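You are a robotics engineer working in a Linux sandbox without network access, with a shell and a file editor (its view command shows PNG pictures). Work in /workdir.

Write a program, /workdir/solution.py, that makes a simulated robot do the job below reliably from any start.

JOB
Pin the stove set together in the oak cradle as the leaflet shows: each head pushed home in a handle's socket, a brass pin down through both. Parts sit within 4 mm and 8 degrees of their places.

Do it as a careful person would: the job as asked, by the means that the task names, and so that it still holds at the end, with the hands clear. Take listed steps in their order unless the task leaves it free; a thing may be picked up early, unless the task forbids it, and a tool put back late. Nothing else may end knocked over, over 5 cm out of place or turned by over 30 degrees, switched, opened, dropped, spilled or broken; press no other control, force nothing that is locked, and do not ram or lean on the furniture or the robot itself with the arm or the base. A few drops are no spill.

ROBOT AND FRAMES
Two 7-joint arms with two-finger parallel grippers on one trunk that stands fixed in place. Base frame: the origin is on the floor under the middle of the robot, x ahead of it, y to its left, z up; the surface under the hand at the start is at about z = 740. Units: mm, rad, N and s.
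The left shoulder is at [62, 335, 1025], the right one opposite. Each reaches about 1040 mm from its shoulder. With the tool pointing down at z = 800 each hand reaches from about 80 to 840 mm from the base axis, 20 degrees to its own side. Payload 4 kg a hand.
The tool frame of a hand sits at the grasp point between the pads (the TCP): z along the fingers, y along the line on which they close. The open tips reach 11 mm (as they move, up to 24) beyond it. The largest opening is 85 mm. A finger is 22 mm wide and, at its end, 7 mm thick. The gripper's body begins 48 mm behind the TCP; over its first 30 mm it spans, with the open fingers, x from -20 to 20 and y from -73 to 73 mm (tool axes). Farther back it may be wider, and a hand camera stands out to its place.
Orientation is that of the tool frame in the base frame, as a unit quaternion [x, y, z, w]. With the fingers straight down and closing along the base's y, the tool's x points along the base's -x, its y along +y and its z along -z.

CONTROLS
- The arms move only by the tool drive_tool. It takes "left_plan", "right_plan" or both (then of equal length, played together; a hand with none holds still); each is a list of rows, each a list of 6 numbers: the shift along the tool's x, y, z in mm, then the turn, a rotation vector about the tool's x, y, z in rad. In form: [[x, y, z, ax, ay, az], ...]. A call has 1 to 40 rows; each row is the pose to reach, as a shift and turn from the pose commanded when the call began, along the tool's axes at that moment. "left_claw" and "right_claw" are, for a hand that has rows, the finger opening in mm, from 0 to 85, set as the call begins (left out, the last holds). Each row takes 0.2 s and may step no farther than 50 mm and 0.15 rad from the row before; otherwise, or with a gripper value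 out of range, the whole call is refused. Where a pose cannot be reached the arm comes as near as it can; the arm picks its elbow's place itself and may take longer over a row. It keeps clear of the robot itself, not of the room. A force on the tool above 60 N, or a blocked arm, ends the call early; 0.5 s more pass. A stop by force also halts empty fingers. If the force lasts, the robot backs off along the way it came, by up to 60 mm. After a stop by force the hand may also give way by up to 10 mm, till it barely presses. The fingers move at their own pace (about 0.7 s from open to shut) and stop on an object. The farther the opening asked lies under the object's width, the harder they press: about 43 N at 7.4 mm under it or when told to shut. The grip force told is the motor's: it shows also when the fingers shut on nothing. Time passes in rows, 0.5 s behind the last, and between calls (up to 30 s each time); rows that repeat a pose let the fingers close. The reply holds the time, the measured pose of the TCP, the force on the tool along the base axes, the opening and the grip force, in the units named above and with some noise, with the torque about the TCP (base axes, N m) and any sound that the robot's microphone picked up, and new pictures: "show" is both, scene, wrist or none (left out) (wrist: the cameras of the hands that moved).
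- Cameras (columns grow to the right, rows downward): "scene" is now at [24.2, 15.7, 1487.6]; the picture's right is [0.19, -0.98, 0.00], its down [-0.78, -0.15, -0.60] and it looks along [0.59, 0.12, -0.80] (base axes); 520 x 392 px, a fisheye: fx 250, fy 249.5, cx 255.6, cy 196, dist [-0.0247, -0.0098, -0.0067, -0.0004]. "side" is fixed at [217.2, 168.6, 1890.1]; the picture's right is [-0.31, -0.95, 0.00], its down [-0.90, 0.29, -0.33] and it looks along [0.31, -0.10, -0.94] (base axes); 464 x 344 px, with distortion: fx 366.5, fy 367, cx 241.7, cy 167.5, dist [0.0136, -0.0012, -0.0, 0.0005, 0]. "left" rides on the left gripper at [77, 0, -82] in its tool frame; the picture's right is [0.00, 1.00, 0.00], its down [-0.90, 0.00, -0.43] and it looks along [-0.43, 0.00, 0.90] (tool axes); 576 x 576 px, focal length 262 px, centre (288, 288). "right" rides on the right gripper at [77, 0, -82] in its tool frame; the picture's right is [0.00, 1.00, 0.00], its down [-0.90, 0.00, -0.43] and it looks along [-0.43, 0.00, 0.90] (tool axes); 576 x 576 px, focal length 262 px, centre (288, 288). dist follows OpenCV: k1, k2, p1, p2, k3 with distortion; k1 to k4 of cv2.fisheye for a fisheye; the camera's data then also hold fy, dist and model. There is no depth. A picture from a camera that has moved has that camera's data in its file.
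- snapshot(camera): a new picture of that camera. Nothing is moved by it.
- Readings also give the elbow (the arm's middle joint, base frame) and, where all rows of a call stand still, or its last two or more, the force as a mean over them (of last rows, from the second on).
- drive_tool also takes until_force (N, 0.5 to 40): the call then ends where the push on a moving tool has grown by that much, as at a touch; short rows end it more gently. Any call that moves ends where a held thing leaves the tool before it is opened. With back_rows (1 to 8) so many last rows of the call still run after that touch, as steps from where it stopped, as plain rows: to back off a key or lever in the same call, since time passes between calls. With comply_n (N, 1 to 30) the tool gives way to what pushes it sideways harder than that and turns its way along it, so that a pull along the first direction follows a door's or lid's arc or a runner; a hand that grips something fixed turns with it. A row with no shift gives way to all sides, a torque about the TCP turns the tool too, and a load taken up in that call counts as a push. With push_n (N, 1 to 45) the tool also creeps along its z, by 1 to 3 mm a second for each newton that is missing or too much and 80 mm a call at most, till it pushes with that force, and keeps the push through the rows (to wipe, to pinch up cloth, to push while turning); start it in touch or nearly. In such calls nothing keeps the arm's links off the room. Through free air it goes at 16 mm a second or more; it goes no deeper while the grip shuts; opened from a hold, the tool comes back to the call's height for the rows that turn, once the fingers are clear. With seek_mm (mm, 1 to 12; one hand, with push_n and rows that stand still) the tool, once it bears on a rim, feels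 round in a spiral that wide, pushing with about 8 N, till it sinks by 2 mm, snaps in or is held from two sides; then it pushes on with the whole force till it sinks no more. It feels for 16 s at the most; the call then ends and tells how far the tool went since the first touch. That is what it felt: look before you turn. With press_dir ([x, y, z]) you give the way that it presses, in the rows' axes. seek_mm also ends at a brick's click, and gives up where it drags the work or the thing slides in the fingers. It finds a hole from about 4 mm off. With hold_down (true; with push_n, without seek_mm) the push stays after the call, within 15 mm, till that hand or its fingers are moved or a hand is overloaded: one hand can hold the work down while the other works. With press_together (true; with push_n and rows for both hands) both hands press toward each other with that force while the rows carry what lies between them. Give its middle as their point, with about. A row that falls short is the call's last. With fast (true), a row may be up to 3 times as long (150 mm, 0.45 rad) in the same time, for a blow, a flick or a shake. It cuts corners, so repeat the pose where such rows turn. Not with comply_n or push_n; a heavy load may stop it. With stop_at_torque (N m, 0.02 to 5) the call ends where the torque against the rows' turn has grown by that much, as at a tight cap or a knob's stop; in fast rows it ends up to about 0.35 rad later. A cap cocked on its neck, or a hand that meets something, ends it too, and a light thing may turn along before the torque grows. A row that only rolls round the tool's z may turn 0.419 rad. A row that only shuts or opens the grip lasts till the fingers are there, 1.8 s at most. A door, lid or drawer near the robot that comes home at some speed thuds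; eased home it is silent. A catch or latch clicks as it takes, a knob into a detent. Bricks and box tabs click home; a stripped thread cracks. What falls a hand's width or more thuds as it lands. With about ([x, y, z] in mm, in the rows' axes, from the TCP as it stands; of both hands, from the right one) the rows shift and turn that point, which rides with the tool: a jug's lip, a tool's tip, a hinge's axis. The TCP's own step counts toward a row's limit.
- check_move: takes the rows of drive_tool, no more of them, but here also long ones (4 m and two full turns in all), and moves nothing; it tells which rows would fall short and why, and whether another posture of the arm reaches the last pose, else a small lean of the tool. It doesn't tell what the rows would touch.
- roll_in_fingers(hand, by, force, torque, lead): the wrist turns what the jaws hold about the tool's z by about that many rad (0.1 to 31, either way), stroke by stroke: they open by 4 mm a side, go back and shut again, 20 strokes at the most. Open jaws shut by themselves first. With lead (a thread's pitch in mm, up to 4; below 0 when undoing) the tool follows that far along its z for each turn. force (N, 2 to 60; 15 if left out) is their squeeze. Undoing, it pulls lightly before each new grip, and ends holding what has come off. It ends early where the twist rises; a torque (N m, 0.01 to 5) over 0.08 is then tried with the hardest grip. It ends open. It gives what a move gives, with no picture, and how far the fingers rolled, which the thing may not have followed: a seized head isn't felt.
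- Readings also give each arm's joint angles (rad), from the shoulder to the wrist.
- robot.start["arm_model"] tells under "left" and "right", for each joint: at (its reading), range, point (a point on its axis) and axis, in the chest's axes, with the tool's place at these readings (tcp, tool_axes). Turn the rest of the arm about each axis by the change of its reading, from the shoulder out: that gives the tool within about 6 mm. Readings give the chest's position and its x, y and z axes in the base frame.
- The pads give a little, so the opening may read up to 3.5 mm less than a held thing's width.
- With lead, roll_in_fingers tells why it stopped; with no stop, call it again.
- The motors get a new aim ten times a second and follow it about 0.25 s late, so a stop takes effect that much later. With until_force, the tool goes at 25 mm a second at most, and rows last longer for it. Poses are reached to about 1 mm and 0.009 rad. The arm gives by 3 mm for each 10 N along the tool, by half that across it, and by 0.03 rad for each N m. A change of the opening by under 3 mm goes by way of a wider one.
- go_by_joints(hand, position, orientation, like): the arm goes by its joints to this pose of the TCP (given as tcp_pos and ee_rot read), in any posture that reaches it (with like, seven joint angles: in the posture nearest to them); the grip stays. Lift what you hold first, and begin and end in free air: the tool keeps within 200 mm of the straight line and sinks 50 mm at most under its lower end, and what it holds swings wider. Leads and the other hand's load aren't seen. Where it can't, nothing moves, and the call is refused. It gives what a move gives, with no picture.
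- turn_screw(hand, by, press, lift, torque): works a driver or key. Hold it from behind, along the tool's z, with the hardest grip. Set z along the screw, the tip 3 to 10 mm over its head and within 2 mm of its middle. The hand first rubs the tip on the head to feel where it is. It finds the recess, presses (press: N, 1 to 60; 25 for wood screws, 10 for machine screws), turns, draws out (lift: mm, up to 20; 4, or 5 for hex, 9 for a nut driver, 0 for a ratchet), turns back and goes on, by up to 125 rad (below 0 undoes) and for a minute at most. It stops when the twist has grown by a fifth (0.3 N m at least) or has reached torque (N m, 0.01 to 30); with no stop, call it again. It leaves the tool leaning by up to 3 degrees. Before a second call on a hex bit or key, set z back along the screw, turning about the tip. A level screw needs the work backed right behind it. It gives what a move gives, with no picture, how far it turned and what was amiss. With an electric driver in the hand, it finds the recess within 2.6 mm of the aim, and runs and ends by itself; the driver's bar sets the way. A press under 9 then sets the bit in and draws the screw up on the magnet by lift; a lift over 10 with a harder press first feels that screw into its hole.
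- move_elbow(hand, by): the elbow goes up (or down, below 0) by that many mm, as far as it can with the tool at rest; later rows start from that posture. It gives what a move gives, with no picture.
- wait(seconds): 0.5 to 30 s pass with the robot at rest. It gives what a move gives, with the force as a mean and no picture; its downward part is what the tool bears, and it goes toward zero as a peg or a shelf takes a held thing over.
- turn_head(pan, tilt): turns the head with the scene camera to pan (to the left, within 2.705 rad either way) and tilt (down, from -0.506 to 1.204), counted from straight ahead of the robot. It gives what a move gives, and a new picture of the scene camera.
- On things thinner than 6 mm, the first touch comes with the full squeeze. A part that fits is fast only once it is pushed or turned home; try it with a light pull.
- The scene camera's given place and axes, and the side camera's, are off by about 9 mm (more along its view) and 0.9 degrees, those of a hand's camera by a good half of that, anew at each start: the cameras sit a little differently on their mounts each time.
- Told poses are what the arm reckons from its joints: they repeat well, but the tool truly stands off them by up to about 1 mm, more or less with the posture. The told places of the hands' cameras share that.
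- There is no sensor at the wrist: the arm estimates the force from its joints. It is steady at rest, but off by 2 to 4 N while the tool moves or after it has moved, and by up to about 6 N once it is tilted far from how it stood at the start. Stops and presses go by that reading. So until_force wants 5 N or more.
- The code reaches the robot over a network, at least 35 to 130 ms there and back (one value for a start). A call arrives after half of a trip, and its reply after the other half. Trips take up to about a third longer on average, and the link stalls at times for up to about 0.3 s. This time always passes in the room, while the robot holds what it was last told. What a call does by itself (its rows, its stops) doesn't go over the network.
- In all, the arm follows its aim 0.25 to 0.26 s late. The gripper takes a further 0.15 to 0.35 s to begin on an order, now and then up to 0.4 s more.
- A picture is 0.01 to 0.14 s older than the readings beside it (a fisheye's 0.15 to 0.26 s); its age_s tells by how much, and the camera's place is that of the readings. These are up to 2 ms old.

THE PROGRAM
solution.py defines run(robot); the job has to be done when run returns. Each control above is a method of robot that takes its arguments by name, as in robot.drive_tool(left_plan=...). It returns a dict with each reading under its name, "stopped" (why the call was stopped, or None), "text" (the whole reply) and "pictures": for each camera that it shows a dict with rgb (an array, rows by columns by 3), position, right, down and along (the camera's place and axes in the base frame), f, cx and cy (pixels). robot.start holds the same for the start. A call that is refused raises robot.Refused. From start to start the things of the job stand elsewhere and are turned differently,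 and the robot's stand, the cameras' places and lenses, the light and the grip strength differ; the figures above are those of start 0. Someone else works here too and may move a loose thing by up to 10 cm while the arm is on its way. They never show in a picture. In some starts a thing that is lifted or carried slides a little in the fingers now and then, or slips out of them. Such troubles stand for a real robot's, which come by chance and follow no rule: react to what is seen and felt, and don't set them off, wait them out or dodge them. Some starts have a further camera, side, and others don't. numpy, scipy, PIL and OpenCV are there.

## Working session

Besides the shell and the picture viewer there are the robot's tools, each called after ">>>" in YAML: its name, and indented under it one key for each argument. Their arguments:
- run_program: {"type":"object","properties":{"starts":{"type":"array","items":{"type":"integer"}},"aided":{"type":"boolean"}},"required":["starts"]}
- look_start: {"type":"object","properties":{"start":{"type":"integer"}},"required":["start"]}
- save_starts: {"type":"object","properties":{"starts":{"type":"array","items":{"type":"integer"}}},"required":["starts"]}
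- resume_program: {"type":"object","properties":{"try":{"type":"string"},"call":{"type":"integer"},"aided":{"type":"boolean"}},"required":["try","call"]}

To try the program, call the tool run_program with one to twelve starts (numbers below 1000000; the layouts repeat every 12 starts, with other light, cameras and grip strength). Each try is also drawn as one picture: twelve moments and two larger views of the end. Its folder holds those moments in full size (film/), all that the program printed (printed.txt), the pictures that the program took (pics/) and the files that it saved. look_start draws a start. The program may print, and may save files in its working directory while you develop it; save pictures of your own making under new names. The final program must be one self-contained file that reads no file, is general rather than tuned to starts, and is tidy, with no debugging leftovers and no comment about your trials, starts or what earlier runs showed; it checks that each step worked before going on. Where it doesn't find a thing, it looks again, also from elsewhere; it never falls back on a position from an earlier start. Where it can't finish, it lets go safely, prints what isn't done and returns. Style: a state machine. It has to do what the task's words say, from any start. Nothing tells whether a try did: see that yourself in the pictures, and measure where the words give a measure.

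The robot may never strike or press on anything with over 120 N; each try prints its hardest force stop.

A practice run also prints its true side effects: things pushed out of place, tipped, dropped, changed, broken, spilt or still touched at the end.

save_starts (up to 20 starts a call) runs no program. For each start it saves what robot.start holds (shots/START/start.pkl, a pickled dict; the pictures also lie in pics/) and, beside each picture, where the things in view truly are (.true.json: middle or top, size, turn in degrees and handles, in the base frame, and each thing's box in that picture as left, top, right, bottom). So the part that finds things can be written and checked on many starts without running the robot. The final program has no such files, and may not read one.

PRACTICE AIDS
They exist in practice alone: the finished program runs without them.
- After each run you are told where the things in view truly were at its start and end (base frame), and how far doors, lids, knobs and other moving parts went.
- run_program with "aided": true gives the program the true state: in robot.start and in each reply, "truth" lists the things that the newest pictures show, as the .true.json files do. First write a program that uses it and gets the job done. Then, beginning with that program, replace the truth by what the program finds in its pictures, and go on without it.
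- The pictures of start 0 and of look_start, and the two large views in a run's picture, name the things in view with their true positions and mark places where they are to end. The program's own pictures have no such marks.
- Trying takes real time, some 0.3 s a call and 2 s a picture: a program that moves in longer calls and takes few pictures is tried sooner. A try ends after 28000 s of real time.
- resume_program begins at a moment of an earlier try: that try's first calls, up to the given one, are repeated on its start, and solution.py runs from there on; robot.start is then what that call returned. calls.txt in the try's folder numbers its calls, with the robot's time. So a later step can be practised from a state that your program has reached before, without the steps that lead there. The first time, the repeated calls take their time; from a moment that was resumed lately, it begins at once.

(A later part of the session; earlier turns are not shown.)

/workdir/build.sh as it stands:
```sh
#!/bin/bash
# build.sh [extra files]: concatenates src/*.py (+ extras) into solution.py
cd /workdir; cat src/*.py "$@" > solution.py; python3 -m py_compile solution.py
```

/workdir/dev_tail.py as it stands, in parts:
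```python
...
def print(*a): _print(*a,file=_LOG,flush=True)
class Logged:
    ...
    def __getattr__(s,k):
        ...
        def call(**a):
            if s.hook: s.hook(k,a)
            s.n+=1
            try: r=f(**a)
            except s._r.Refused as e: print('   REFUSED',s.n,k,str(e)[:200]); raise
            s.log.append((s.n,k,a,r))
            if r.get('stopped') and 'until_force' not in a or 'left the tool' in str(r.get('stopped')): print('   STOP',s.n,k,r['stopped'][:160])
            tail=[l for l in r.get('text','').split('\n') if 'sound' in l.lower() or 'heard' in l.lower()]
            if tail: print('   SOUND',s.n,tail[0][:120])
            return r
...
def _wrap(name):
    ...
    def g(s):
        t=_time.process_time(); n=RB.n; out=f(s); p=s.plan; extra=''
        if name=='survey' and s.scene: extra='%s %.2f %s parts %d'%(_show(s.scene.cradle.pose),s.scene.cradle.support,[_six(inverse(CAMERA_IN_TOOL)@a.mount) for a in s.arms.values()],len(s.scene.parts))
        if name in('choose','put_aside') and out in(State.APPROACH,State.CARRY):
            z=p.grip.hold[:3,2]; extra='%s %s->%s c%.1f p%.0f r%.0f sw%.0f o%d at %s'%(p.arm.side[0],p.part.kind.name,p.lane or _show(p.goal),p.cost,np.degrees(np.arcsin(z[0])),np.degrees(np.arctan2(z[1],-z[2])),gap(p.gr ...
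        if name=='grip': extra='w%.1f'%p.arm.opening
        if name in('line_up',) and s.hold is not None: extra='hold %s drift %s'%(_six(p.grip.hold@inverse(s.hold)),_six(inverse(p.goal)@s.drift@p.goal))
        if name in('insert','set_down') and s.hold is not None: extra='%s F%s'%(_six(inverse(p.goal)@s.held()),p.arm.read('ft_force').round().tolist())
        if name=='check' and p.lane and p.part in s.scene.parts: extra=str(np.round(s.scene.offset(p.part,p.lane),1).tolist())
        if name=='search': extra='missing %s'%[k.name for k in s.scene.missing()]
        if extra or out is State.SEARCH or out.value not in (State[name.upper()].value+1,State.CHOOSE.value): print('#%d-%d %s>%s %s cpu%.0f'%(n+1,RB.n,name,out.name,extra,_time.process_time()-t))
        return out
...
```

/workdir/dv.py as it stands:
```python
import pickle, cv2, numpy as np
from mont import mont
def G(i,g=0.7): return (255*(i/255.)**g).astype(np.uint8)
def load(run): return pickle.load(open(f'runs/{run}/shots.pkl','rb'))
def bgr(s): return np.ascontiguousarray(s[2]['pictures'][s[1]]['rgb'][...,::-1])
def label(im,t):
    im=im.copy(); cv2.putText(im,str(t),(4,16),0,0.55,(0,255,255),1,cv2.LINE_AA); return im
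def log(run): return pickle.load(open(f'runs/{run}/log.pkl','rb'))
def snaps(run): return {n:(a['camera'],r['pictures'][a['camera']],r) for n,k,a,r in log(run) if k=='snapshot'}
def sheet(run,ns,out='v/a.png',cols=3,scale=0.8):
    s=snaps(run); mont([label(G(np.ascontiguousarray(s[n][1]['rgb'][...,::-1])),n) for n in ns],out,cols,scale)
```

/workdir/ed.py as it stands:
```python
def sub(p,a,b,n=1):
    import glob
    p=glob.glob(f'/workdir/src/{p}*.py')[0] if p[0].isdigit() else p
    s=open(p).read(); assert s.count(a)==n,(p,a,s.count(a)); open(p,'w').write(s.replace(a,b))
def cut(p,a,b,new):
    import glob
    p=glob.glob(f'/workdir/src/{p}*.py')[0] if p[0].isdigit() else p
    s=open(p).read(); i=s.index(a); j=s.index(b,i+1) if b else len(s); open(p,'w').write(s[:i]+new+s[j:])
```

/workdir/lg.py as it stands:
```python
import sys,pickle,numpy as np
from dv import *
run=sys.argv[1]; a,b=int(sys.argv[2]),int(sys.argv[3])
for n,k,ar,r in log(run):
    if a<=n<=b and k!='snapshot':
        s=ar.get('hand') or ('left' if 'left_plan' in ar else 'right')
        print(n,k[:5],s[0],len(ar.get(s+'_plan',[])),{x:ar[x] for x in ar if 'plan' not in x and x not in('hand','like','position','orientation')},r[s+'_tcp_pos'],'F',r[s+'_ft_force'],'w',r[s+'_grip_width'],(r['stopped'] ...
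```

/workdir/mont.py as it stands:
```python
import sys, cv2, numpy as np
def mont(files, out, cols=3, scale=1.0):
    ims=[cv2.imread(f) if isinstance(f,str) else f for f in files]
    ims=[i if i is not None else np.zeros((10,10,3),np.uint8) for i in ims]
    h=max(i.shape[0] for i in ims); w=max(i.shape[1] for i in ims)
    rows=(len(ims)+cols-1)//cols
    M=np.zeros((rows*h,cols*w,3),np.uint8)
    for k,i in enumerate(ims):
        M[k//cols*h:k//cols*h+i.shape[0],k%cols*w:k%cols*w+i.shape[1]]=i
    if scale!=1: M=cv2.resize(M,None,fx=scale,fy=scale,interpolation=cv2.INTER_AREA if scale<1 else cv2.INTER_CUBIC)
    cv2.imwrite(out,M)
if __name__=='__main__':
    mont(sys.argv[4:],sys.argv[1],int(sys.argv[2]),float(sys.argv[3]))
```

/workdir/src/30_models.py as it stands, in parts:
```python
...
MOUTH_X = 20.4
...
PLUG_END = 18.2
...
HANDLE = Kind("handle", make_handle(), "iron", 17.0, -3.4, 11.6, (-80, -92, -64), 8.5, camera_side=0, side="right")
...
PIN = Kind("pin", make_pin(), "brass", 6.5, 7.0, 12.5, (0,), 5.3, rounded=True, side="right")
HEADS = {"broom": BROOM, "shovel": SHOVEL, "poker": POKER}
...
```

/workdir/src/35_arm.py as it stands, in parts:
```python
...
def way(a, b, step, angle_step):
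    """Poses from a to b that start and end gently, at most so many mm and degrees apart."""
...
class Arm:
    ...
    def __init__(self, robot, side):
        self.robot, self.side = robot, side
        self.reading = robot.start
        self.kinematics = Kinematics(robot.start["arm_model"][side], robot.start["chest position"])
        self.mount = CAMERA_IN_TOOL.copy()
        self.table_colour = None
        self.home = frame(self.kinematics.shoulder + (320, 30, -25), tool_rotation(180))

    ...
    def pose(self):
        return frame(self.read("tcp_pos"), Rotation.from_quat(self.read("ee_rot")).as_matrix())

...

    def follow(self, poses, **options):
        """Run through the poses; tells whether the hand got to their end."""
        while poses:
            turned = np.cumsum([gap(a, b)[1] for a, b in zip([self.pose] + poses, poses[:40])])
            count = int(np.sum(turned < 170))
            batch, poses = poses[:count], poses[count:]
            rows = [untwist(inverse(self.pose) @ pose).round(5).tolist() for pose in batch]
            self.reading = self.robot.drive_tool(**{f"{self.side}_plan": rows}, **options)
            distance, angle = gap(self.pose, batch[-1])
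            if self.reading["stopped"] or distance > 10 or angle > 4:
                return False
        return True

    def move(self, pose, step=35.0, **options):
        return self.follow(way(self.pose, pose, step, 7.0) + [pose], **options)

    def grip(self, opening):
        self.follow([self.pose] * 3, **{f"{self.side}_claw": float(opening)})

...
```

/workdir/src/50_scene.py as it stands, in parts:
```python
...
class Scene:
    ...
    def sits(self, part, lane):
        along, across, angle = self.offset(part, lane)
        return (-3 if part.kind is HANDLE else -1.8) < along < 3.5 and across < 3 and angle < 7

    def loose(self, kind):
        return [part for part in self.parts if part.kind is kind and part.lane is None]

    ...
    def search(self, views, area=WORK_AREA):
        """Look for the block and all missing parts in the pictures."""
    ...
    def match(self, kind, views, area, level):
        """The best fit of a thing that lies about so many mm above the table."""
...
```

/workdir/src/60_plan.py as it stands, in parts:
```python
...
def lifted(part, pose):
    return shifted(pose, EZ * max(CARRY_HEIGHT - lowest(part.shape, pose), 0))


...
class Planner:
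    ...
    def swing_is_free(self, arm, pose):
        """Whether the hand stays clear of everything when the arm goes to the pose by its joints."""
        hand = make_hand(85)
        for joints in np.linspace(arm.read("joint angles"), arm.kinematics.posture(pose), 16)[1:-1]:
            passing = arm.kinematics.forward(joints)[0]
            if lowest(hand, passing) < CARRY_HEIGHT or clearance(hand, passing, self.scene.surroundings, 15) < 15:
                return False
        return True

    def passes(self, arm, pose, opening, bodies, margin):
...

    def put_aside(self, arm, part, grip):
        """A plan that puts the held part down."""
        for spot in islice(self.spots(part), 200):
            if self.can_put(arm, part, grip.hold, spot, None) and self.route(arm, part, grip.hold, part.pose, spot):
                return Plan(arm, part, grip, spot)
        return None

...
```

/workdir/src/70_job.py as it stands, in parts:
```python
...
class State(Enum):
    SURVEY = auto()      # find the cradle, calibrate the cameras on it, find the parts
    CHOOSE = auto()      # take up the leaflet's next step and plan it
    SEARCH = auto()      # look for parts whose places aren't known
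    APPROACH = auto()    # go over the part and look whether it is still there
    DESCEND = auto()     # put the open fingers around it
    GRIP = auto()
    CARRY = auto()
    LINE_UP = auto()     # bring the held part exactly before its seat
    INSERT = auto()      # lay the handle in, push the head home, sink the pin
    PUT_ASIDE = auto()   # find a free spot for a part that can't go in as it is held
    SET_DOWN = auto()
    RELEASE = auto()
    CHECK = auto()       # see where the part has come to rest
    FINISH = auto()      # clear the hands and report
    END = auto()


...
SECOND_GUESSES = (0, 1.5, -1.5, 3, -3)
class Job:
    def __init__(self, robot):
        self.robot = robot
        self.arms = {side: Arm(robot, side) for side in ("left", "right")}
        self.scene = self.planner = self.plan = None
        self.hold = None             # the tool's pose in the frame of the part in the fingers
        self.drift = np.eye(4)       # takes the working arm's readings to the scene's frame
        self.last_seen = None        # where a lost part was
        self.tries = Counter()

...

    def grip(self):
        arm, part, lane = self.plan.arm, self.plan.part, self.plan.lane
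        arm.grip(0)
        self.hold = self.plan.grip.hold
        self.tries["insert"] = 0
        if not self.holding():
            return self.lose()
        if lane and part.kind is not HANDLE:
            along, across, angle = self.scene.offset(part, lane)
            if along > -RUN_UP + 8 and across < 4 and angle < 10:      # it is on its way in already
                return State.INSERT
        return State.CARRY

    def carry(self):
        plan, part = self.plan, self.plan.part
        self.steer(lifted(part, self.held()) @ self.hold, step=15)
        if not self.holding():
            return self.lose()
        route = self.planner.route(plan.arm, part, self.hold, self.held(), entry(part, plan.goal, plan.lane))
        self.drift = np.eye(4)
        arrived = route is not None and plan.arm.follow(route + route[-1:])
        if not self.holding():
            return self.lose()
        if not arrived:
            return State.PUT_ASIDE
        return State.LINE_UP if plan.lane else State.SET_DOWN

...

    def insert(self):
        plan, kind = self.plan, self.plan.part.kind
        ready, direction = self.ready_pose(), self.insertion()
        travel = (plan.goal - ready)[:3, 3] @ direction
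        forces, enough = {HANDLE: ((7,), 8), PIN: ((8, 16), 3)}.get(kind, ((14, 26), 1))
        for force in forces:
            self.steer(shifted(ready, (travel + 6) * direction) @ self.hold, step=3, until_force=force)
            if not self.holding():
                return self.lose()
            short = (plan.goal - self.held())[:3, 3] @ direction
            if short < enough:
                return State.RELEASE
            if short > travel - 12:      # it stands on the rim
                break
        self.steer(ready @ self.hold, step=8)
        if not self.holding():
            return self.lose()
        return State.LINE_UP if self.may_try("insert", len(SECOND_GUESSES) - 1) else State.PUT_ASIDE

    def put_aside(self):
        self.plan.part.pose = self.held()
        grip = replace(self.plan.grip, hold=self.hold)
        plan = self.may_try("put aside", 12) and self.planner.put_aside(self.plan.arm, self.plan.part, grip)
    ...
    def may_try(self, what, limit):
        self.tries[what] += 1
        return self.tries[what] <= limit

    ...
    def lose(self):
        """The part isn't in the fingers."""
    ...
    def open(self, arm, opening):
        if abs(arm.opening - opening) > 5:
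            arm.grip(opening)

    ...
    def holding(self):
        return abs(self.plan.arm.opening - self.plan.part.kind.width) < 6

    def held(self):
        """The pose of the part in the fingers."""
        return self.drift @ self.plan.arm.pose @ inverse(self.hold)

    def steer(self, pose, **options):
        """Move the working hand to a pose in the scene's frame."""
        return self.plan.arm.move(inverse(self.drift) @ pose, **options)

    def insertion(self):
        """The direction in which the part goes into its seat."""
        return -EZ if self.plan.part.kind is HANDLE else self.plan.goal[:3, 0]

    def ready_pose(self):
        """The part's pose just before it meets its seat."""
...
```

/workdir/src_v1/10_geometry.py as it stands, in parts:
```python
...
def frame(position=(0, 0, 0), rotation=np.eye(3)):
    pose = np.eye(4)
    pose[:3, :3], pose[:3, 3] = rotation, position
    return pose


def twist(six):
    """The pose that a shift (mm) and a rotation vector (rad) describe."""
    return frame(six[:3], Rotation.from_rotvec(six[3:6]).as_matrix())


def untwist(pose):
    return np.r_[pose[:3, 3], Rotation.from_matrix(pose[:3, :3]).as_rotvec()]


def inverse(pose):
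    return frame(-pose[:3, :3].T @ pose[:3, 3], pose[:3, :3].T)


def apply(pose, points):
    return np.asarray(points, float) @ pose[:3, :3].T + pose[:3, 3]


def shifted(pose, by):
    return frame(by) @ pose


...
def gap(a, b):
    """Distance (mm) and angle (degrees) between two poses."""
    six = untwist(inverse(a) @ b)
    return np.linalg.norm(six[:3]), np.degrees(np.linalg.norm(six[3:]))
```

```bash
cd /workdir && python3 - <<'E'
from dv import *
for n,k,a,r in log('012_start1'):
    if n in (153,154,155,269,290):
        print(n,np.round(a['left_plan'][-1][:3],1),[l[:260] for l in r['text'].split('\n') if not l.startswith(('left_','right_','chest','head'))], r['left_tcp_pos'],r['stopped'])
E
```

```text
153 [48.8 -0.2  1.7] ['time_s: 329.9', "left joints allow a turn about the tool's z of: [1.92, -4.363]"] [743.6, 120.0, 800.1] None
154 [ 7.5  0.5 -0.3] ['time_s: 331.7', "left joints allow a turn about the tool's z of: [1.92, -4.363]"] [743.5, 120.0, 800.0] None
155 [-41.5   0.8  -1.3] ['time_s: 334.0', "left joints allow a turn about the tool's z of: [1.92, -4.363]"] [742.0, 146.8, 799.8] None
269 [49.3 -0.   2.5] ['time_s: 552.5', "left joints allow a turn about the tool's z of: [1.745, -4.538]"] [742.4, 120.9, 801.2] None
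290 [48.4  0.4 -1.1] ['time_s: 585.9', "left joints allow a turn about the tool's z of: [2.269, -4.887]"] [638.5, 133.9, 802.1] None
```

```bash
cd /workdir && cat > sm.py <<'E'
"""sm.py PREFIX: short story of each run"""
import sys,glob,re
for d in sorted(glob.glob(f'runs/{sys.argv[1]}*'),key=lambda d:(d[:8],int(re.findall(r'\d+',d)[1]))):
    L=[l.rstrip() for l in open(d+'/dev.txt') if 'fit#' not in l]; out=[]
    for l in L:
        m=re.match(r'#(\d+)-\d+ (\w+)>(\w+) (.*) cpu(\d+)',l)
        if m:
            n,a,b,x,c=m.groups()
            if a=='survey': out.append('S'+(x.split()[6] if b=='CHOOSE' else '!'+b)+('' if x.endswith('9') else ' parts'+x[-1:]))
            elif a=='choose' and b=='APPROACH':
                w=x.split(); out.append('|'+w[0]+w[1][:2].upper()+('' if '->[' not in x else '*stage')+('(c%s)'%re.search(r' c([\d.]+)',x)[1] if float(re.search(r' c([\d.]+)',x)[1])>4 else ''))
            elif a=='check' and x: out.append(x.replace(' ',''))
            elif a=='search': out.append('search'+('' if x=='missing []' else x[8:]))
            elif (a,b) in (('grip','CARRY'),('line_up','INSERT'),('insert','RELEASE'),('carry','SET_DOWN'),('set_down','RELEASE'),('choose','FINISH'),('finish','END')): pass
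            else: out.append('#%s:%s>%s'%(n,a,b))
        elif 'STOP' in l: out.append('STOP%s%s'%(l.split()[1],'(left tool)' if 'left the tool' in l else l[l.index(':'):][:50] if ':' in l else l[-50:]))
        elif 'REFUSED' in l: out.append(l.strip()[:90])
        elif 'SOUND' in l: out.append('snd'+l.split()[1])
        elif 'sits in' in l or "in the fingers" in l: pass
        else: out.append(l[:120])
    print(d[5:],' '.join(out))
E
python3 sm.py 012
```

```text
012_start0 S['[-3.8,0.6,1.5,0.3,-0.1,0.2]', |rHA [-0.3,1.0,1.4] |rHA [-0.3,0.5,2.1] |rHA [-0.4,0.4,0.3] |lBR [1.1,0.6,1.7] |lSH STOP124(left tool) #123:carry>SEARCH search |lSH [0.5,1.0,0.4] |lPO [0.8,0.9,0.4] |rPI [0.6,0.4,0.1] |rPI [-0.5,0.8,0.3] |rPI [-0.7,0.1,0.1] The stove set is pinned together. calls 249 time [534.1]
012_start1 S['[-1.8,2.7,2.7,-0.1,-0.0,-0.4]', |rHA [0.2,0.1,0.6] |rHA [0.7,0.6,2.7] |rHA #80:carry>SEARCH search |rHA [0.2,0.3,1.4] |lBR*stage |lBR #153:insert>LINE_UP #161:insert>LINE_UP #171:insert>LINE_UP #174:line_up>PUT_ASIDE #175:put_aside>CARRY |lBR #193:line_up>PUT_ASIDE #194:put_aside>CARRY #203:choose>SEARCH search |lHA(c7.6) [0.3,0.1,1.0] |lBR #242:carry>SEARCH search |lBR [0.0,1.7,1.1] |lSH [0.9,1.1,0.6] |lPO [1.2,1.1,0.4] |rPI [-0.3,0.7,0.1] |rPI STOP350(left tool) #350:carry>SEARCH search |rPI [-0.0,0.3,0.1] |lPI(c10.3) [0.5,0.7,0.3] The stove set is pinned together. calls 408 time [839.1]
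012_start2 S['[3.7,1.5,3.4,-0.2,0.1,-0.2]', |rHA [-0.6,0.5,2.0] |rHA [-0.2,0.9,1.3] |rHA [-0.6,1.1,0.9] |lBR [1.0,0.9,1.0] |lSH [0.7,0.6,0.6] |lPO [0.9,0.7,2.1] |rPI [0.8,0.1,0.3] |rPI [0.3,1.4,0.4] |rPI [-0.1,0.5,0.1] The stove set is pinned together. calls 233 time [462.7]
012_start3 S['[0.1,4.1,5.1,-0.4,-0.4,-0.3]', |rHA(c7.6) [0.1,0.9,2.5] |rHA [-0.1,0.6,0.6] |rHA [-0.4,0.3,1.2] |lBR(c4.2) [-1.3,1.3,9.2] |lBR #123:grip>INSERT [0.2,1.0,0.8] |lPO*stage |lSH [0.8,0.3,0.6] |lPO [1.1,1.0,1.6] |rPI [-0.1,0.7,0.1] |rPI [0.4,0.4,0.1] |rPI [-0.1,1.0,0.1] The stove set is pinned together. calls 263 time [520.0]
```

```bash
cd /workdir && cat > t25.py <<'E'
from core import *
import glob
R=[]
for run in glob.glob('runs/012*'):
    prev=None
    for n,k,a,r in log(run[5:]):
        if 'left_tcp_pos' not in r: continue
        if k=='drive_tool' and prev:
            s='left' if 'left_plan' in a else 'right'
            P=lambda q: frame(q[s+'_tcp_pos'],Rotation.from_quat(q[s+'_ee_rot']).as_matrix())
            row=np.array(a[s+'_plan'][-1]); d,an=gap(P(prev)@twist(row),P(r))
            R.append((np.linalg.norm(row[:3]),d,an,'until_force' in a,bool(r['stopped']),run[-1],n))
        prev=r
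A=np.array([x[:5] for x in R],float)
for lo,hi in ((0,1),(1,10),(10,60),(60,150),(150,999)):
    m=(A[:,0]>=lo)&(A[:,0]<hi)&(A[:,3]==0)&(A[:,4]==0); print(lo,hi,m.sum(),np.percentile(A[m,1],[50,90,99,100]).round(1),np.percentile(A[m,2],[50,90,100]).round(2))
print([(x[5],x[6],round(x[0]),round(x[1],1)) for x in R if not x[3] and not x[4] and x[1]>2.5])
print([(round(x[1],1),int(x[4])) for x in R if x[3] and (x[1]>1.5 or x[4])])
E
python3 t25.py
```

```text
0 1 201 [0.2 0.8 1.7 1.9] [0.   0.42 0.9 ]
1 10 14 [0.5 1.  1.4 1.5] [0.23 0.38 0.44]
10 60 162 [ 0.7  1.2 15.1 18. ] [0.26 0.47 1.77]
60 150 94 [ 0.7  4.8 13.9 21.2] [0.11 0.25 0.86]
150 999 42 [1.1 1.8 2.4 2.5] [0.28 0.41 0.54]
[('2', 117, 65, np.float64(5.5)), ('2', 140, 65, np.float64(4.2)), ('2', 163, 65, np.float64(5.4)), ('2', 208, 65, np.float64(3.7)), ('2', 230, 65, np.float64(4.9)), ('3', 112, 65, np.float64(13.3)), ('3', 126, 65, np.float64(2.8)), ('3', 167, 65, np.float64(3.9)), ('3', 191, 65, np.float64(5.5)), ('1', 155, 42, np.float64(14.7)), ('1', 163, 41, np.float64(15.8)), ('1', 173, 41, np.float64(18.0)), ('1', 271, 65, np.float64(5.9)), ('1', 292, 65, np.float64(4.3)), ('1', 313, 65, np.float64(4.6)), ('1', 392, 85, np.float64(21.2)), ('1', 404, 65, np.float64(3.8)), ('0', 111, 65, np.float64(5.5)), ('0', 153, 65, np.float64(5.4)), ('0', 174, 65, np.float64(4.9)), ('0', 200, 65, np.float64(3.5)), ('0', 225, 65, np.float64(4.8)), ('0', 246, 65, np.float64(4.0))]
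[(np.float64(9.0), 1), (np.float64(5.0), 1), (np.float64(6.0), 1), (np.float64(2.4), 0), (np.float64(5.6), 0), (np.float64(4.8), 0), (np.float64(5.1), 0), (np.float64(1.7), 0), (np.float64(4.3), 0), (np.float64(5.0), 0), (np.float64(10.8), 1), (np.float64(7.6), 1), (np.float64(7.0), 1), (np.float64(7.2), 0), (np.float64(6.8), 0), (np.float64(4.1), 0), (np.float64(7.1), 1), (np.float64(4.1), 0), (np.float64(4.8), 0), (np.float64(5.6), 1), (np.float64(5.1), 1), (np.float64(5.5), 1), (np.float64(9.5), 1), (np.float64(7.5), 1), (np.float64(10.7), 1), (np.float64(8.7), 1), (np.float64(7.5), 0), (np.float64(7.5), 0), (np.float64(7.9), 0), (np.float64(8.0), 0), (np.float64(8.7), 0), (np.float64(8.5), 0), (np.float64(10.0), 1), (np.float64(8.8), 1), (np.float64(9.3), 1), (np.float64(6.5), 0), (np.float64(4.4), 0), (np.float64(4.0), 0), (np.float64(2.9), 0), (np.float64(4.3), 1), (np.float64(3.8), 0), (np.float64(8.0), 1), (np.float64(7.6), 1), (np.float64(7.1), 1), (np.float64(4.8), 0), (np.float64(5.0), 0), (np.float64(4.4), 0), (np.float64(3.4), 0), (np.float64(4.4), 0), (np.float64(4.6), 0)]
```

```bash
cd /workdir && cat > p2.py <<'E'
from ed import *
sub('35','''        self.reading = robot.start
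        self.kinematics''','''        self.reading = robot.start
        self.aim = self.pose       # the commanded pose; it lies ahead of the measured one while the hand pushes
        self.kinematics''')
cut('35','    def follow(self','    def grip(self','''    def follow(self, poses, **options):
        """Run through the poses; tells whether the hand got to their end."""
        while poses:
            turned = np.cumsum([gap(a, b)[1] for a, b in zip([self.aim] + poses, poses[:40])])
            count = int(np.sum(turned < 170))
            batch, poses = poses[:count], poses[count:]
            rows = [untwist(inverse(self.aim) @ pose).round(5).tolist() for pose in batch]
            self.reading = self.robot.drive_tool(**{f"{self.side}_plan": rows}, **options)
            distance, angle = gap(self.pose, batch[-1])
            self.aim = self.pose if self.reading["stopped"] or max(distance, angle) < 2.5 else batch[-1]
            if self.reading["stopped"] or distance > 10 or angle > 4:
                return False
        return True

    def move(self, pose, step=35.0, **options):
        return self.follow(way(self.aim, pose, step, 7.0) + [pose], **options)

''')
sub('35','''        self.follow([self.pose] * 3, **{f"{self.side}_claw": float(opening)})''','''        self.follow(way(self.aim, self.pose, 35, 7.0) + [self.pose] * 2, **{f"{self.side}_claw": float(opening)})''')
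sub('35','''            return False
        return not self.reading["stopped"]''','''            return False
        self.aim = self.pose
        return not self.reading["stopped"]''')
cut('70','    def insert(self','    def put_aside(self','''    def insert(self):
        plan, kind = self.plan, self.plan.part.kind
        ready, direction = self.ready_pose(), self.insertion()
        travel = (plan.goal - ready)[:3, 3] @ direction
        forces, enough = {HANDLE: ((7,), 8), PIN: ((8, 14), 3)}.get(kind, ((13, 20), 3))
        for force in forces:
            self.steer(shifted(ready, (travel + force) * direction) @ self.hold, step=3, until_force=force)
            if not self.holding():
                return self.lose()
            short = (plan.goal - self.held())[:3, 3] @ direction
            if short < enough:
                return State.RELEASE
            if short > travel - 12:      # it stands on the rim
                break
        if short < 8:
            return State.RELEASE
        self.steer(ready @ self.hold, step=8)
        if not self.holding():
            return self.lose()
        return State.LINE_UP if self.may_try("insert", len(SECOND_GUESSES) - 1) else State.PUT_ASIDE

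''')
sub('70','''        self.steer(lifted(part, self.held()) @ self.hold, step=15)
''','''        way_out = self.scene.way_out(part.kind, self.held())
        if way_out is not None:
            self.steer(shifted(self.held(), way_out) @ self.hold, step=8)
        self.steer(lifted(part, self.held()) @ self.hold, step=15)
''')
sub('50','''    def loose(self, kind):''','''    def way_out(self, kind, pose):
        """The shift that draws a head at this pose out of the socket that its plug is in, or None."""
        for handle in self.parts if kind in HEADS.values() else ():
            x, y, z = apply(inverse(handle.pose) @ pose, (PLUG_END, 0, 0))
            if handle.kind is HANDLE and -25 < x < MOUTH_X + 3 and np.hypot(y, z) < 10:
                return handle.pose[:3, 0] * (MOUTH_X + 8 - x)
        return None

    def loose(self, kind):''')
sub('50','(-3 if part.kind is HANDLE else -1.8) < along','(-3 if part.kind is HANDLE else -2.2) < along')
E
python3 p2.py && ./build.sh dev_tail.py
```

```text
(no output)
```

>>> run_program:
  starts: [4,5,6,7,8,9,10,11]

```text
start 4: the program ran to its end; ended at 464 s after 242 calls; force stops 0; side effects: none; picture: runs/013_start4/film.png
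truly, at the start (base frame, mm): socket handle middle [604.0, -116.0, 751.0], turned -8.0 degrees; poker head middle [481.0, 338.0, 749.0], turned -81.0 degrees; brass pin middle [512.0, -176.0, 770.0], turned -90.0 degrees; socket handle middle [674.0, -219.0, 751.0], turned 2.0 degrees; shovel head middle [368.0, 223.0, 752.0], turned 87.0 degrees; brass pin middle [512.0, -219.0, 771.0], turned -90.0 degrees; socket handle middle [586.0, -336.0, 751.0], turned 4.0 degrees; stove broom head middle [754.0, 537.0, 752.0], turned -12.0 degrees; brass pin middle [513.0, -264.0, 771.0], turned -90.0 degrees
truly, at the end (base frame, mm): socket handle middle [742.0, 44.0, 786.0], turned -90.0 degrees; poker head middle [568.0, 214.0, 785.0], turned -90.0 degrees; brass pin middle [555.0, 138.0, 788.0], turned -89.0 degrees; socket handle middle [555.0, 44.0, 786.0], turned -90.0 degrees; shovel head middle [638.0, 211.0, 785.0], turned -90.0 degrees; brass pin middle [639.0, 138.0, 788.0], turned -89.0 degrees; socket handle middle [638.0, 44.0, 786.0], turned -90.0 degrees; stove broom head middle [743.0, 214.0, 785.0], turned -91.0 degrees; brass pin middle [742.0, 138.0, 788.0], turned -60.0 degrees
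The stove set is pinned together. calls 242

start 5: the program ran to its end; ended at 590 s after 292 calls; force stops 0; side effects: none; picture: runs/013_start5/film.png
truly, at the start (base frame, mm): socket handle middle [700.0, -186.0, 751.0], turned 6.0 degrees; poker head middle [506.0, 417.0, 749.0], turned -81.0 degrees; brass pin middle [512.0, -226.0, 770.0], turned -90.0 degrees; socket handle middle [678.0, -266.0, 751.0], turned 4.0 degrees; shovel head middle [389.0, 444.0, 752.0], turned -94.0 degrees; brass pin middle [512.0, -269.0, 771.0], turned -90.0 degrees; socket handle middle [784.0, -361.0, 751.0], turned -17.0 degrees; stove broom head middle [752.0, 362.0, 752.0], turned 93.0 degrees; brass pin middle [513.0, -314.0, 771.0], turned -90.0 degrees
truly, at the end (base frame, mm): socket handle middle [742.0, -6.0, 786.0], turned -90.0 degrees; poker head middle [568.0, 164.0, 785.0], turned -90.0 degrees; socket handle middle [638.0, -6.0, 786.0], turned -90.0 degrees; shovel head middle [637.0, 162.0, 785.0], turned -90.0 degrees; socket handle middle [555.0, -7.0, 786.0], turned -90.0 degrees; stove broom head middle [743.0, 163.0, 785.0], turned -91.0 degrees
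The stove set is pinned together. calls 292

start 6: the program ran to its end; ended at 500 s after 250 calls; force stops 0; side effects: none; picture: runs/013_start6/film.png
truly, at the start (base frame, mm): socket handle middle [698.0, -115.0, 751.0], turned -8.0 degrees; poker head middle [454.0, 379.0, 749.0], turned -92.0 degrees; brass pin middle [512.0, -176.0, 770.0], turned -90.0 degrees; socket handle middle [674.0, -206.0, 751.0], turned -1.0 degrees; shovel head middle [625.0, 476.0, 752.0], turned -90.0 degrees; brass pin middle [512.0, -219.0, 771.0], turned -90.0 degrees; socket handle middle [599.0, -319.0, 751.0], turned -5.0 degrees; stove broom head middle [825.0, 481.0, 752.0], turned -18.0 degrees; brass pin middle [513.0, -264.0, 771.0], turned -90.0 degrees; stove set leaflet middle [929.0, 110.0, 873.0], turned -90.0 degrees
truly, at the end (base frame, mm): socket handle middle [742.0, 43.0, 786.0], turned -90.0 degrees; poker head middle [568.0, 214.0, 785.0], turned -90.0 degrees; brass pin middle [638.0, 138.0, 788.0], turned -90.0 degrees; socket handle middle [638.0, 44.0, 786.0], turned -90.0 degrees; shovel head middle [639.0, 212.0, 785.0], turned -90.0 degrees; socket handle middle [555.0, 44.0, 786.0], turned -90.0 degrees; stove broom head middle [742.0, 214.0, 785.0], turned -90.0 degrees; brass pin middle [743.0, 138.0, 788.0], turned -63.0 degrees
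The stove set is pinned together. calls 250

start 7: the program ran to its end; ended at 558 s after 279 calls; force stops 0; side effects: none; picture: runs/013_start7/film.png
truly, at the start (base frame, mm): socket handle middle [693.0, -260.0, 751.0], turned 6.0 degrees; poker head middle [678.0, 232.0, 749.0], turned -59.0 degrees; brass pin middle [562.0, -326.0, 770.0], turned -90.0 degrees; socket handle middle [704.0, -347.0, 751.0], turned -10.0 degrees; shovel head middle [440.0, 123.0, 752.0], turned 8.0 degrees; brass pin middle [562.0, -370.0, 771.0], turned -90.0 degrees; socket handle middle [752.0, -477.0, 751.0], turned -16.0 degrees; stove broom head middle [931.0, 372.0, 752.0], turned 37.0 degrees; brass pin middle [563.0, -414.0, 771.0], turned -90.0 degrees
truly, at the end (base frame, mm): socket handle middle [792.0, -106.0, 786.0], turned -90.0 degrees; poker head middle [619.0, 64.0, 785.0], turned -90.0 degrees; socket handle middle [688.0, -106.0, 786.0], turned -90.0 degrees; shovel head middle [689.0, 61.0, 785.0], turned -90.0 degrees; socket handle middle [605.0, -107.0, 786.0], turned -90.0 degrees; stove broom head middle [791.0, 65.0, 785.0], turned -90.0 degrees
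The stove set is pinned together. calls 279

start 8: the program ran to its end; ended at 523 s after 254 calls; force stops 0; side effects: none; picture: runs/013_start8/film.png
truly, at the start (base frame, mm): socket handle middle [698.0, -107.0, 751.0], turned 1.0 degrees; poker head middle [410.0, 448.0, 749.0], turned -114.0 degrees; brass pin middle [512.0, -176.0, 770.0], turned -90.0 degrees; socket handle middle [772.0, -182.0, 751.0], turned 4.0 degrees; shovel head middle [631.0, 465.0, 752.0], turned -92.0 degrees; brass pin middle [512.0, -219.0, 771.0], turned -90.0 degrees; socket handle middle [743.0, -278.0, 751.0], turned 10.0 degrees; stove broom head middle [859.0, 493.0, 752.0], turned 153.0 degrees; brass pin middle [513.0, -264.0, 771.0], turned -90.0 degrees
truly, at the end (base frame, mm): socket handle middle [742.0, 44.0, 786.0], turned -90.0 degrees; poker head middle [566.0, 214.0, 785.0], turned -89.0 degrees; socket handle middle [555.0, 44.0, 786.0], turned -90.0 degrees; shovel head middle [636.0, 212.0, 785.0], turned -89.0 degrees; socket handle middle [638.0, 44.0, 786.0], turned -90.0 degrees; stove broom head middle [741.0, 213.0, 785.0], turned -90.0 degrees
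The stove set is pinned together. calls 254

start 9: the program ran to its end; ended at 591 s after 275 calls; force stops 0; side effects: none; picture: runs/013_start9/film.png
truly, at the start (base frame, mm): socket handle middle [672.0, -175.0, 751.0], turned -1.0 degrees; poker head middle [494.0, 437.0, 749.0], turned -77.0 degrees; brass pin middle [512.0, -226.0, 770.0], turned -90.0 degrees; socket handle middle [724.0, -258.0, 751.0], turned -10.0 degrees; shovel head middle [673.0, 272.0, 752.0], turned -7.0 degrees; brass pin middle [512.0, -269.0, 771.0], turned -90.0 degrees; socket handle middle [694.0, -365.0, 751.0], turned 9.0 degrees; stove broom head middle [883.0, 424.0, 752.0], turned -67.0 degrees; brass pin middle [513.0, -314.0, 771.0], turned -90.0 degrees
truly, at the end (base frame, mm): socket handle middle [742.0, -6.0, 786.0], turned -90.0 degrees; poker head middle [568.0, 165.0, 785.0], turned -90.0 degrees; socket handle middle [638.0, -7.0, 786.0], turned -90.0 degrees; shovel head middle [639.0, 161.0, 785.0], turned -90.0 degrees; socket handle middle [555.0, -6.0, 786.0], turned -90.0 degrees; stove broom head middle [743.0, 164.0, 785.0], turned -91.0 degrees
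The stove set is pinned together. calls 275

start 10: the program ran to its end; ended at 520 s after 243 calls; force stops 0; side effects: none; picture: runs/013_start10/film.png
truly, at the start (base frame, mm): socket handle middle [624.0, -162.0, 751.0], turned 4.0 degrees; poker head middle [536.0, 326.0, 749.0], turned -68.0 degrees; brass pin middle [562.0, -226.0, 770.0], turned -90.0 degrees; socket handle middle [732.0, -281.0, 751.0], turned -1.0 degrees; shovel head middle [709.0, 450.0, 752.0], turned -99.0 degrees; brass pin middle [562.0, -269.0, 771.0], turned -90.0 degrees; socket handle middle [714.0, -390.0, 751.0], turned -3.0 degrees; stove broom head middle [920.0, 502.0, 752.0], turned 35.0 degrees; brass pin middle [563.0, -314.0, 771.0], turned -90.0 degrees
truly, at the end (base frame, mm): socket handle middle [792.0, -6.0, 786.0], turned -90.0 degrees; poker head middle [618.0, 164.0, 785.0], turned -90.0 degrees; brass pin middle [606.0, 88.0, 788.0], turned -120.0 degrees; socket handle middle [605.0, -6.0, 786.0], turned -90.0 degrees; shovel head middle [689.0, 161.0, 785.0], turned -90.0 degrees; socket handle middle [688.0, -6.0, 786.0], turned -90.0 degrees; stove broom head middle [794.0, 164.0, 785.0], turned -91.0 degrees; brass pin middle [793.0, 89.0, 788.0], turned -46.0 degrees
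The stove set is pinned together. calls 243

start 11: the program ran to its end; ended at 446 s after 151 calls; force stops 0; side effects: none; picture: runs/013_start11/film.png
truly, at the start (base frame, mm): socket handle middle [661.0, -205.0, 751.0], turned -2.0 degrees; poker head middle [516.0, 356.0, 749.0], turned -91.0 degrees; brass pin middle [512.0, -276.0, 770.0], turned -90.0 degrees; socket handle middle [748.0, -307.0, 751.0], turned -3.0 degrees; shovel head middle [657.0, 378.0, 752.0], turned -90.0 degrees; brass pin middle [512.0, -319.0, 771.0], turned -90.0 degrees; socket handle middle [761.0, -428.0, 751.0], turned 13.0 degrees; stove broom head middle [793.0, 387.0, 752.0], turned 105.0 degrees; brass pin middle [513.0, -364.0, 771.0], turned -90.0 degrees
truly, at the end (base frame, mm): socket handle middle [742.0, -56.0, 786.0], turned -90.0 degrees; poker head middle [516.0, 356.0, 749.0], turned -91.0 degrees; brass pin middle [512.0, -276.0, 770.0], turned -90.0 degrees; socket handle middle [689.0, -104.0, 764.0], turned -87.0 degrees; shovel head middle [657.0, 378.0, 752.0], turned -90.0 degrees; brass pin middle [512.0, -319.0, 771.0], turned -90.0 degrees; socket handle middle [639.0, -56.0, 786.0], turned -90.0 degrees; stove broom head middle [793.0, 387.0, 752.0], turned 105.0 degrees; brass pin middle [513.0, -364.0, 771.0], turned -90.0 degrees
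Not done: handle in the poker lane, broom head in the broom lane, shovel head in the shovel lane, po calls 151
```

```bash
cd /workdir && sed -i "s/x.split()\[6\]/x.split()[5][-4:]+' '+x.split()[6][:0]/" sm.py && sed -i "s/x.split()\[5\]\[-4:\]+' '+x.split()\[6\]\[:0\]/re.search(r'\\\\] ([\\\\d.]+) ',x)[1]/" sm.py && python3 sm.py 013 | sed 's/The stove set is pinned together./OK/' | cut -c1-900
```

```text
013_start4 S0.91 |rHA [-0.4,0.3,1.1] |rHA [-0.3,0.4,2.1] |rHA [-0.3,0.4,0.9] |lBR [0.1,3.4,1.0] |lBR #121:grip>INSERT [1.9,2.6,0.9] |lSH [0.1,2.7,1.0] |lPO [1.5,1.1,0.9] |rPI [0.5,0.2,0.2] |rPI [0.8,1.1,0.5] |rPI [-0.0,0.4,0.2] OK calls 242 time [464.3]
013_start5 S0.92 |rHA [-0.1,0.2,1.0] |rHA [-0.1,0.3,1.2] |rHA #82:line_up>SEARCH search |lBR #107:line_up>PUT_ASIDE #108:put_aside>CARRY |lBR [1.1,0.4,0.8] |lSH [1.6,3.3,1.5] |lSH #166:grip>INSERT [1.3,3.2,1.3] |lSH #179:grip>INSERT [1.0,0.6,0.4] |lPO [1.2,1.1,0.3] |rPI #227:insert>LINE_UP #234:insert>LINE_UP [0.1,0.4,0.2] |rPI [0.2,0.4,0.4] |rPI [-0.1,0.3,0.3] OK calls 292 time [590.0]
013_start6 S0.86 |rHA(c4.5) [-0.1,0.5,0.9] |rHA [-0.2,0.4,1.6] |rHA [-0.5,0.4,1.2] |lBR [-1.1,1.8,0.8] |lSH [0.8,0.9,0.6] |lPO [1.9,0.7,2.4] |rPI [0.3,0.6,0.1] |rPI STOP192(left tool) #192:carry>SEARCH search |rPI [0.4,0.1,0.0] |rPI [-0.4,1.0,0.2] OK calls 250 time [500.0]
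013_start7 S0.80 |rHA(c5.7) [0.3,0.6,0.9] |rHA [0.1,0.3,1.0] |rHA [-0.3,0.1,1.7] |lBR*stage |lBR(c4.4) [-0.4,1.2,1.0] |lPO*stage |lSH [1.0,0.7,0.8] |lPO [1.0,0.5,1.7] |rPI [0.0,0.8,0.2] |rPI [0.2,0.3,0.3] |rPI [0.1,1.0,0.3] OK calls 279 time [557.9]
013_start8 S0.91 |rHA(c6.8) [-0.1,0.6,1.3] |rHA [-0.5,0.4,1.7] |rHA [-0.1,0.8,1.3] |lBR*stage |lBR*stage #102:descend>SEARCH search |lBR [0.9,0.8,2.0] |lSH [0.4,0.9,1.2] |lPO [0.8,0.3,2.5] |rPI [0.6,0.4,0.2] |rPI [0.6,0.3,0.2] |rPI [0.1,0.3,0.4] OK calls 254 time [522.8]
013_start9 S0.86 |rHA [-0.4,0.3,0.6] |rHA [-0.4,0.8,1.2] |rHA [-0.2,1.2,2.0] |lSH*stage |lBR(c5.0) |lBR(c6.0) |lBR(c6.6) [0.3,0.4,2.5] |lSH [0.9,0.8,0.8] |lPO [1.2,1.0,0.2] |rPI [-1.4,1.4,0.4] |rPI [-0.1,0.6,0.0] |rPI STOP239(left tool) #239:carry>SEARCH search |rPI [-0.2,1.0,0.1] OK calls 275 time [591.3]
013_start10 S0.92 |rHA(c5.5) [0.1,0.6,0.7] |rHA [-0.6,0.5,1.1] |rHA [-0.1,0.4,1.7] |lBR*stage |lBR [-0.1,1.4,1.6] |lSH [0.8,1.2,0.5] |lPO [1.0,0.5,1.6] |rPI [0.1,0.4,0.2] |rPI [0.5,0.1,0.2] |rPI [-0.4,0.8,0.3] OK calls 243 time [520.3]
013_start11 S0.91 |rHA(c6.5) [-0.3,0.7,2.8] |rHA STOP57(left tool) #56:carry>SEARCH search |rHA [-0.0,1.1,1.0] #89:choose>SEARCH search #97:choose>SEARCH search #103:choose>SEARCH search #109:choose>SEARCH search #115:choose>SEARCH search #121:choose>SEARCH search #127:choose>SEARCH search #133:choose>SEARCH search #139:choose>SEARCH search #145:choose>SEARCH search Not done: handle in the poker lane, broom head in the broom lane, shovel head in the shovel lane, poker head in the poke calls 151 time [445.8]
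```

```bash
cd /workdir && sed -n '/#50-49/,/#97-96/p' runs/013_start11/dev.txt | cut -c1-130; python3 - <<'E'
from dv import *
s=snaps('013_start11'); print([n for n in s if 56<n<100])
E
```

```text
[63, 65, 67, 71, 75, 79, 81, 83, 88, 92, 94, 96, 98]
```

```bash
cd /workdir && sed -n '/STOP 57/,/#89-96/p' runs/013_start11/dev.txt | cut -c1-130 | head -30; python3 - <<'E'
from dv import *
sheet('013_start11',[63,92,94],cols=3,scale=0.85)
E
```

```text
   STOP 57 drive_tool stopped in row 16 (right hand): the held thing left the tool; the commanded pose is now the measured one
the handle isn't in the fingers
#56-60 carry>SEARCH  cpu0
     fit#18 han v63 0.39/666 [-9.2,1.0,-5.3,27.4,2.2,0.4] x3
     fit#19 han v63 0.85/680 [0.7,2.5,5.3,-3.1,-1.1,0.5] x3
#61-67 search>CHOOSE missing [] cpu2
#68-67 choose>APPROACH r handle->shovel c0.0 p0 r0 sw0 o30 at [669.4, -448.9, 757.4][-167.1, -3.0, 0.6] cpu1
     fit#20 han v71 0.84/212 [1.4,-0.0,-0.2,0.3,0.4,0.1]
     fit#21 han v75 0.82/161 [0.2,0.0,0.0,-0.2,-0.0,-0.0]
#76-76 grip>CARRY w12.0 cpu0
     fit#22 han v79 0.81/93 [0.5,0.7,-0.9,0.2,0.0,0.3]
     fit#23 han v81 0.79/91 [0.1,-0.3,-3.3,-0.4,1.2,-0.3]
     fit#24 han v83 0.75/93 [0.1,-0.3,0.4,0.1,-0.1,0.2]
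#79-83 line_up>INSERT hold [0.7,0.3,-3.9,-0.0,1.1,0.2] drift [-1.0,0.1,-0.3,0.1,-0.0,-0.0] cpu1
#84-84 insert>RELEASE [0.0,-0.1,-1.8,0.0,0.4,0.2] F[0.0, 0.0, -3.0] cpu0
     fit#25 han v88 0.84/196 [-0.0,-1.1,0.3,-0.9,0.4,-0.0]
#88-88 check>CHOOSE [-0.0, 1.1, 1.0] cpu0
handle sits in the shovel lane
#89-88 choose>SEARCH  cpu1
     fit#26 han v92 0.32/663 [-6.2,3.0,-9.8,19.7,2.9,0.1] x3
     fit#27 han v92 0.83/681 [0.9,4.0,8.7,4.2,-1.6,1.0] x3
#89-96 search>CHOOSE missing [] cpu2
```

View /workdir/v/a.png

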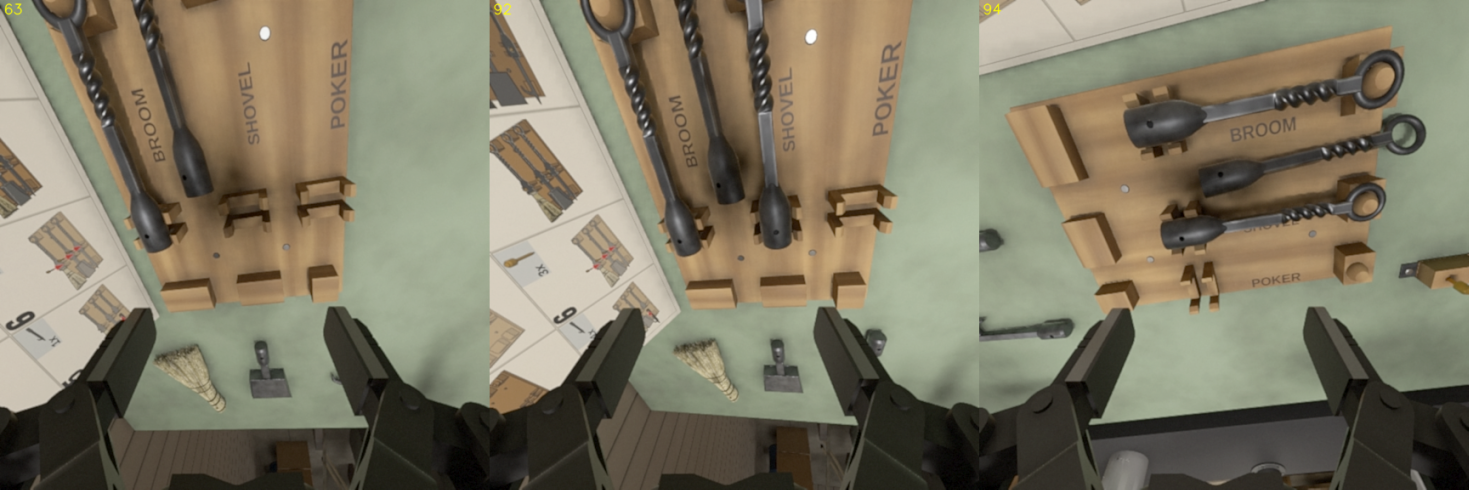

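```bash
cd /workdir && sed -n '/#70-69/,/#108-107/p;/#223-/,/#240-/p' runs/013_start5/dev.txt | cut -c1-130 | head -60; echo; sed -n '/#9[0-9]-.*choose/,/#11[0-9]-.*choose/p' runs/013_start8/dev.txt | cut -c1-150 | head -14; python3 lg.py 013_start8 101 106
```

```text
#94-93 choose>APPROACH l broom head->[760.0, 470.0, 752.3][-90.0, 0.0, 0.0] c0.0 p-16 r0 sw0 o44 at [792.0, 528.8, 751.8][153.3, -1.1, -3.4] cpu3
     fit#30 bro v99 0.87/248 [-0.8,0.4,0.3,1.9,0.6,-0.5]
#100-99 choose>APPROACH l broom head->[760.0, 470.0, 752.3][-90.0, 0.0, 0.0] c0.0 p-24 r5 sw0 o44 at [792.5, 528.1, 752.0][152.8, -0.5, -1.5] cpu2
     fit#31 bro v101 0.89/249 [0.3,-0.2,-0.1,1.2,0.3,-0.1]
     fit#32 bro v105 0.24/177 [-5.4,1.0,0.1,0.0,0.1,-1.1]
#102-107 descend>SEARCH  cpu0
     fit#33 bro v111 0.81/674 [-1.2,2.3,-1.2,0.6,-1.6,1.3] x3
#108-115 search>CHOOSE missing [] cpu2
#116-115 choose>APPROACH l broom head->broom c0.0 p0 r0 sw0 o44 at [715.2, 481.6, 751.1][149.3, -1.6, 0.6] cpu0
102 drive l 3 {'left_claw': 44.0} [790.6, 535.0, 840.2] F [0.1, -0.6, 0.6] w 44.4 
103 drive l 3 {} [802.8, 528.5, 805.5] F [-0.1, 0.5, 0.7] w 44.4 
104 drive l 12 {'until_force': 8} [815.3, 517.5, 767.4] F [0.0, -0.2, 1.5] w 44.4 
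106 drive l 9 {} [789.8, 538.0, 840.0] F [0.1, -0.4, -0.6] w 44.4 
```

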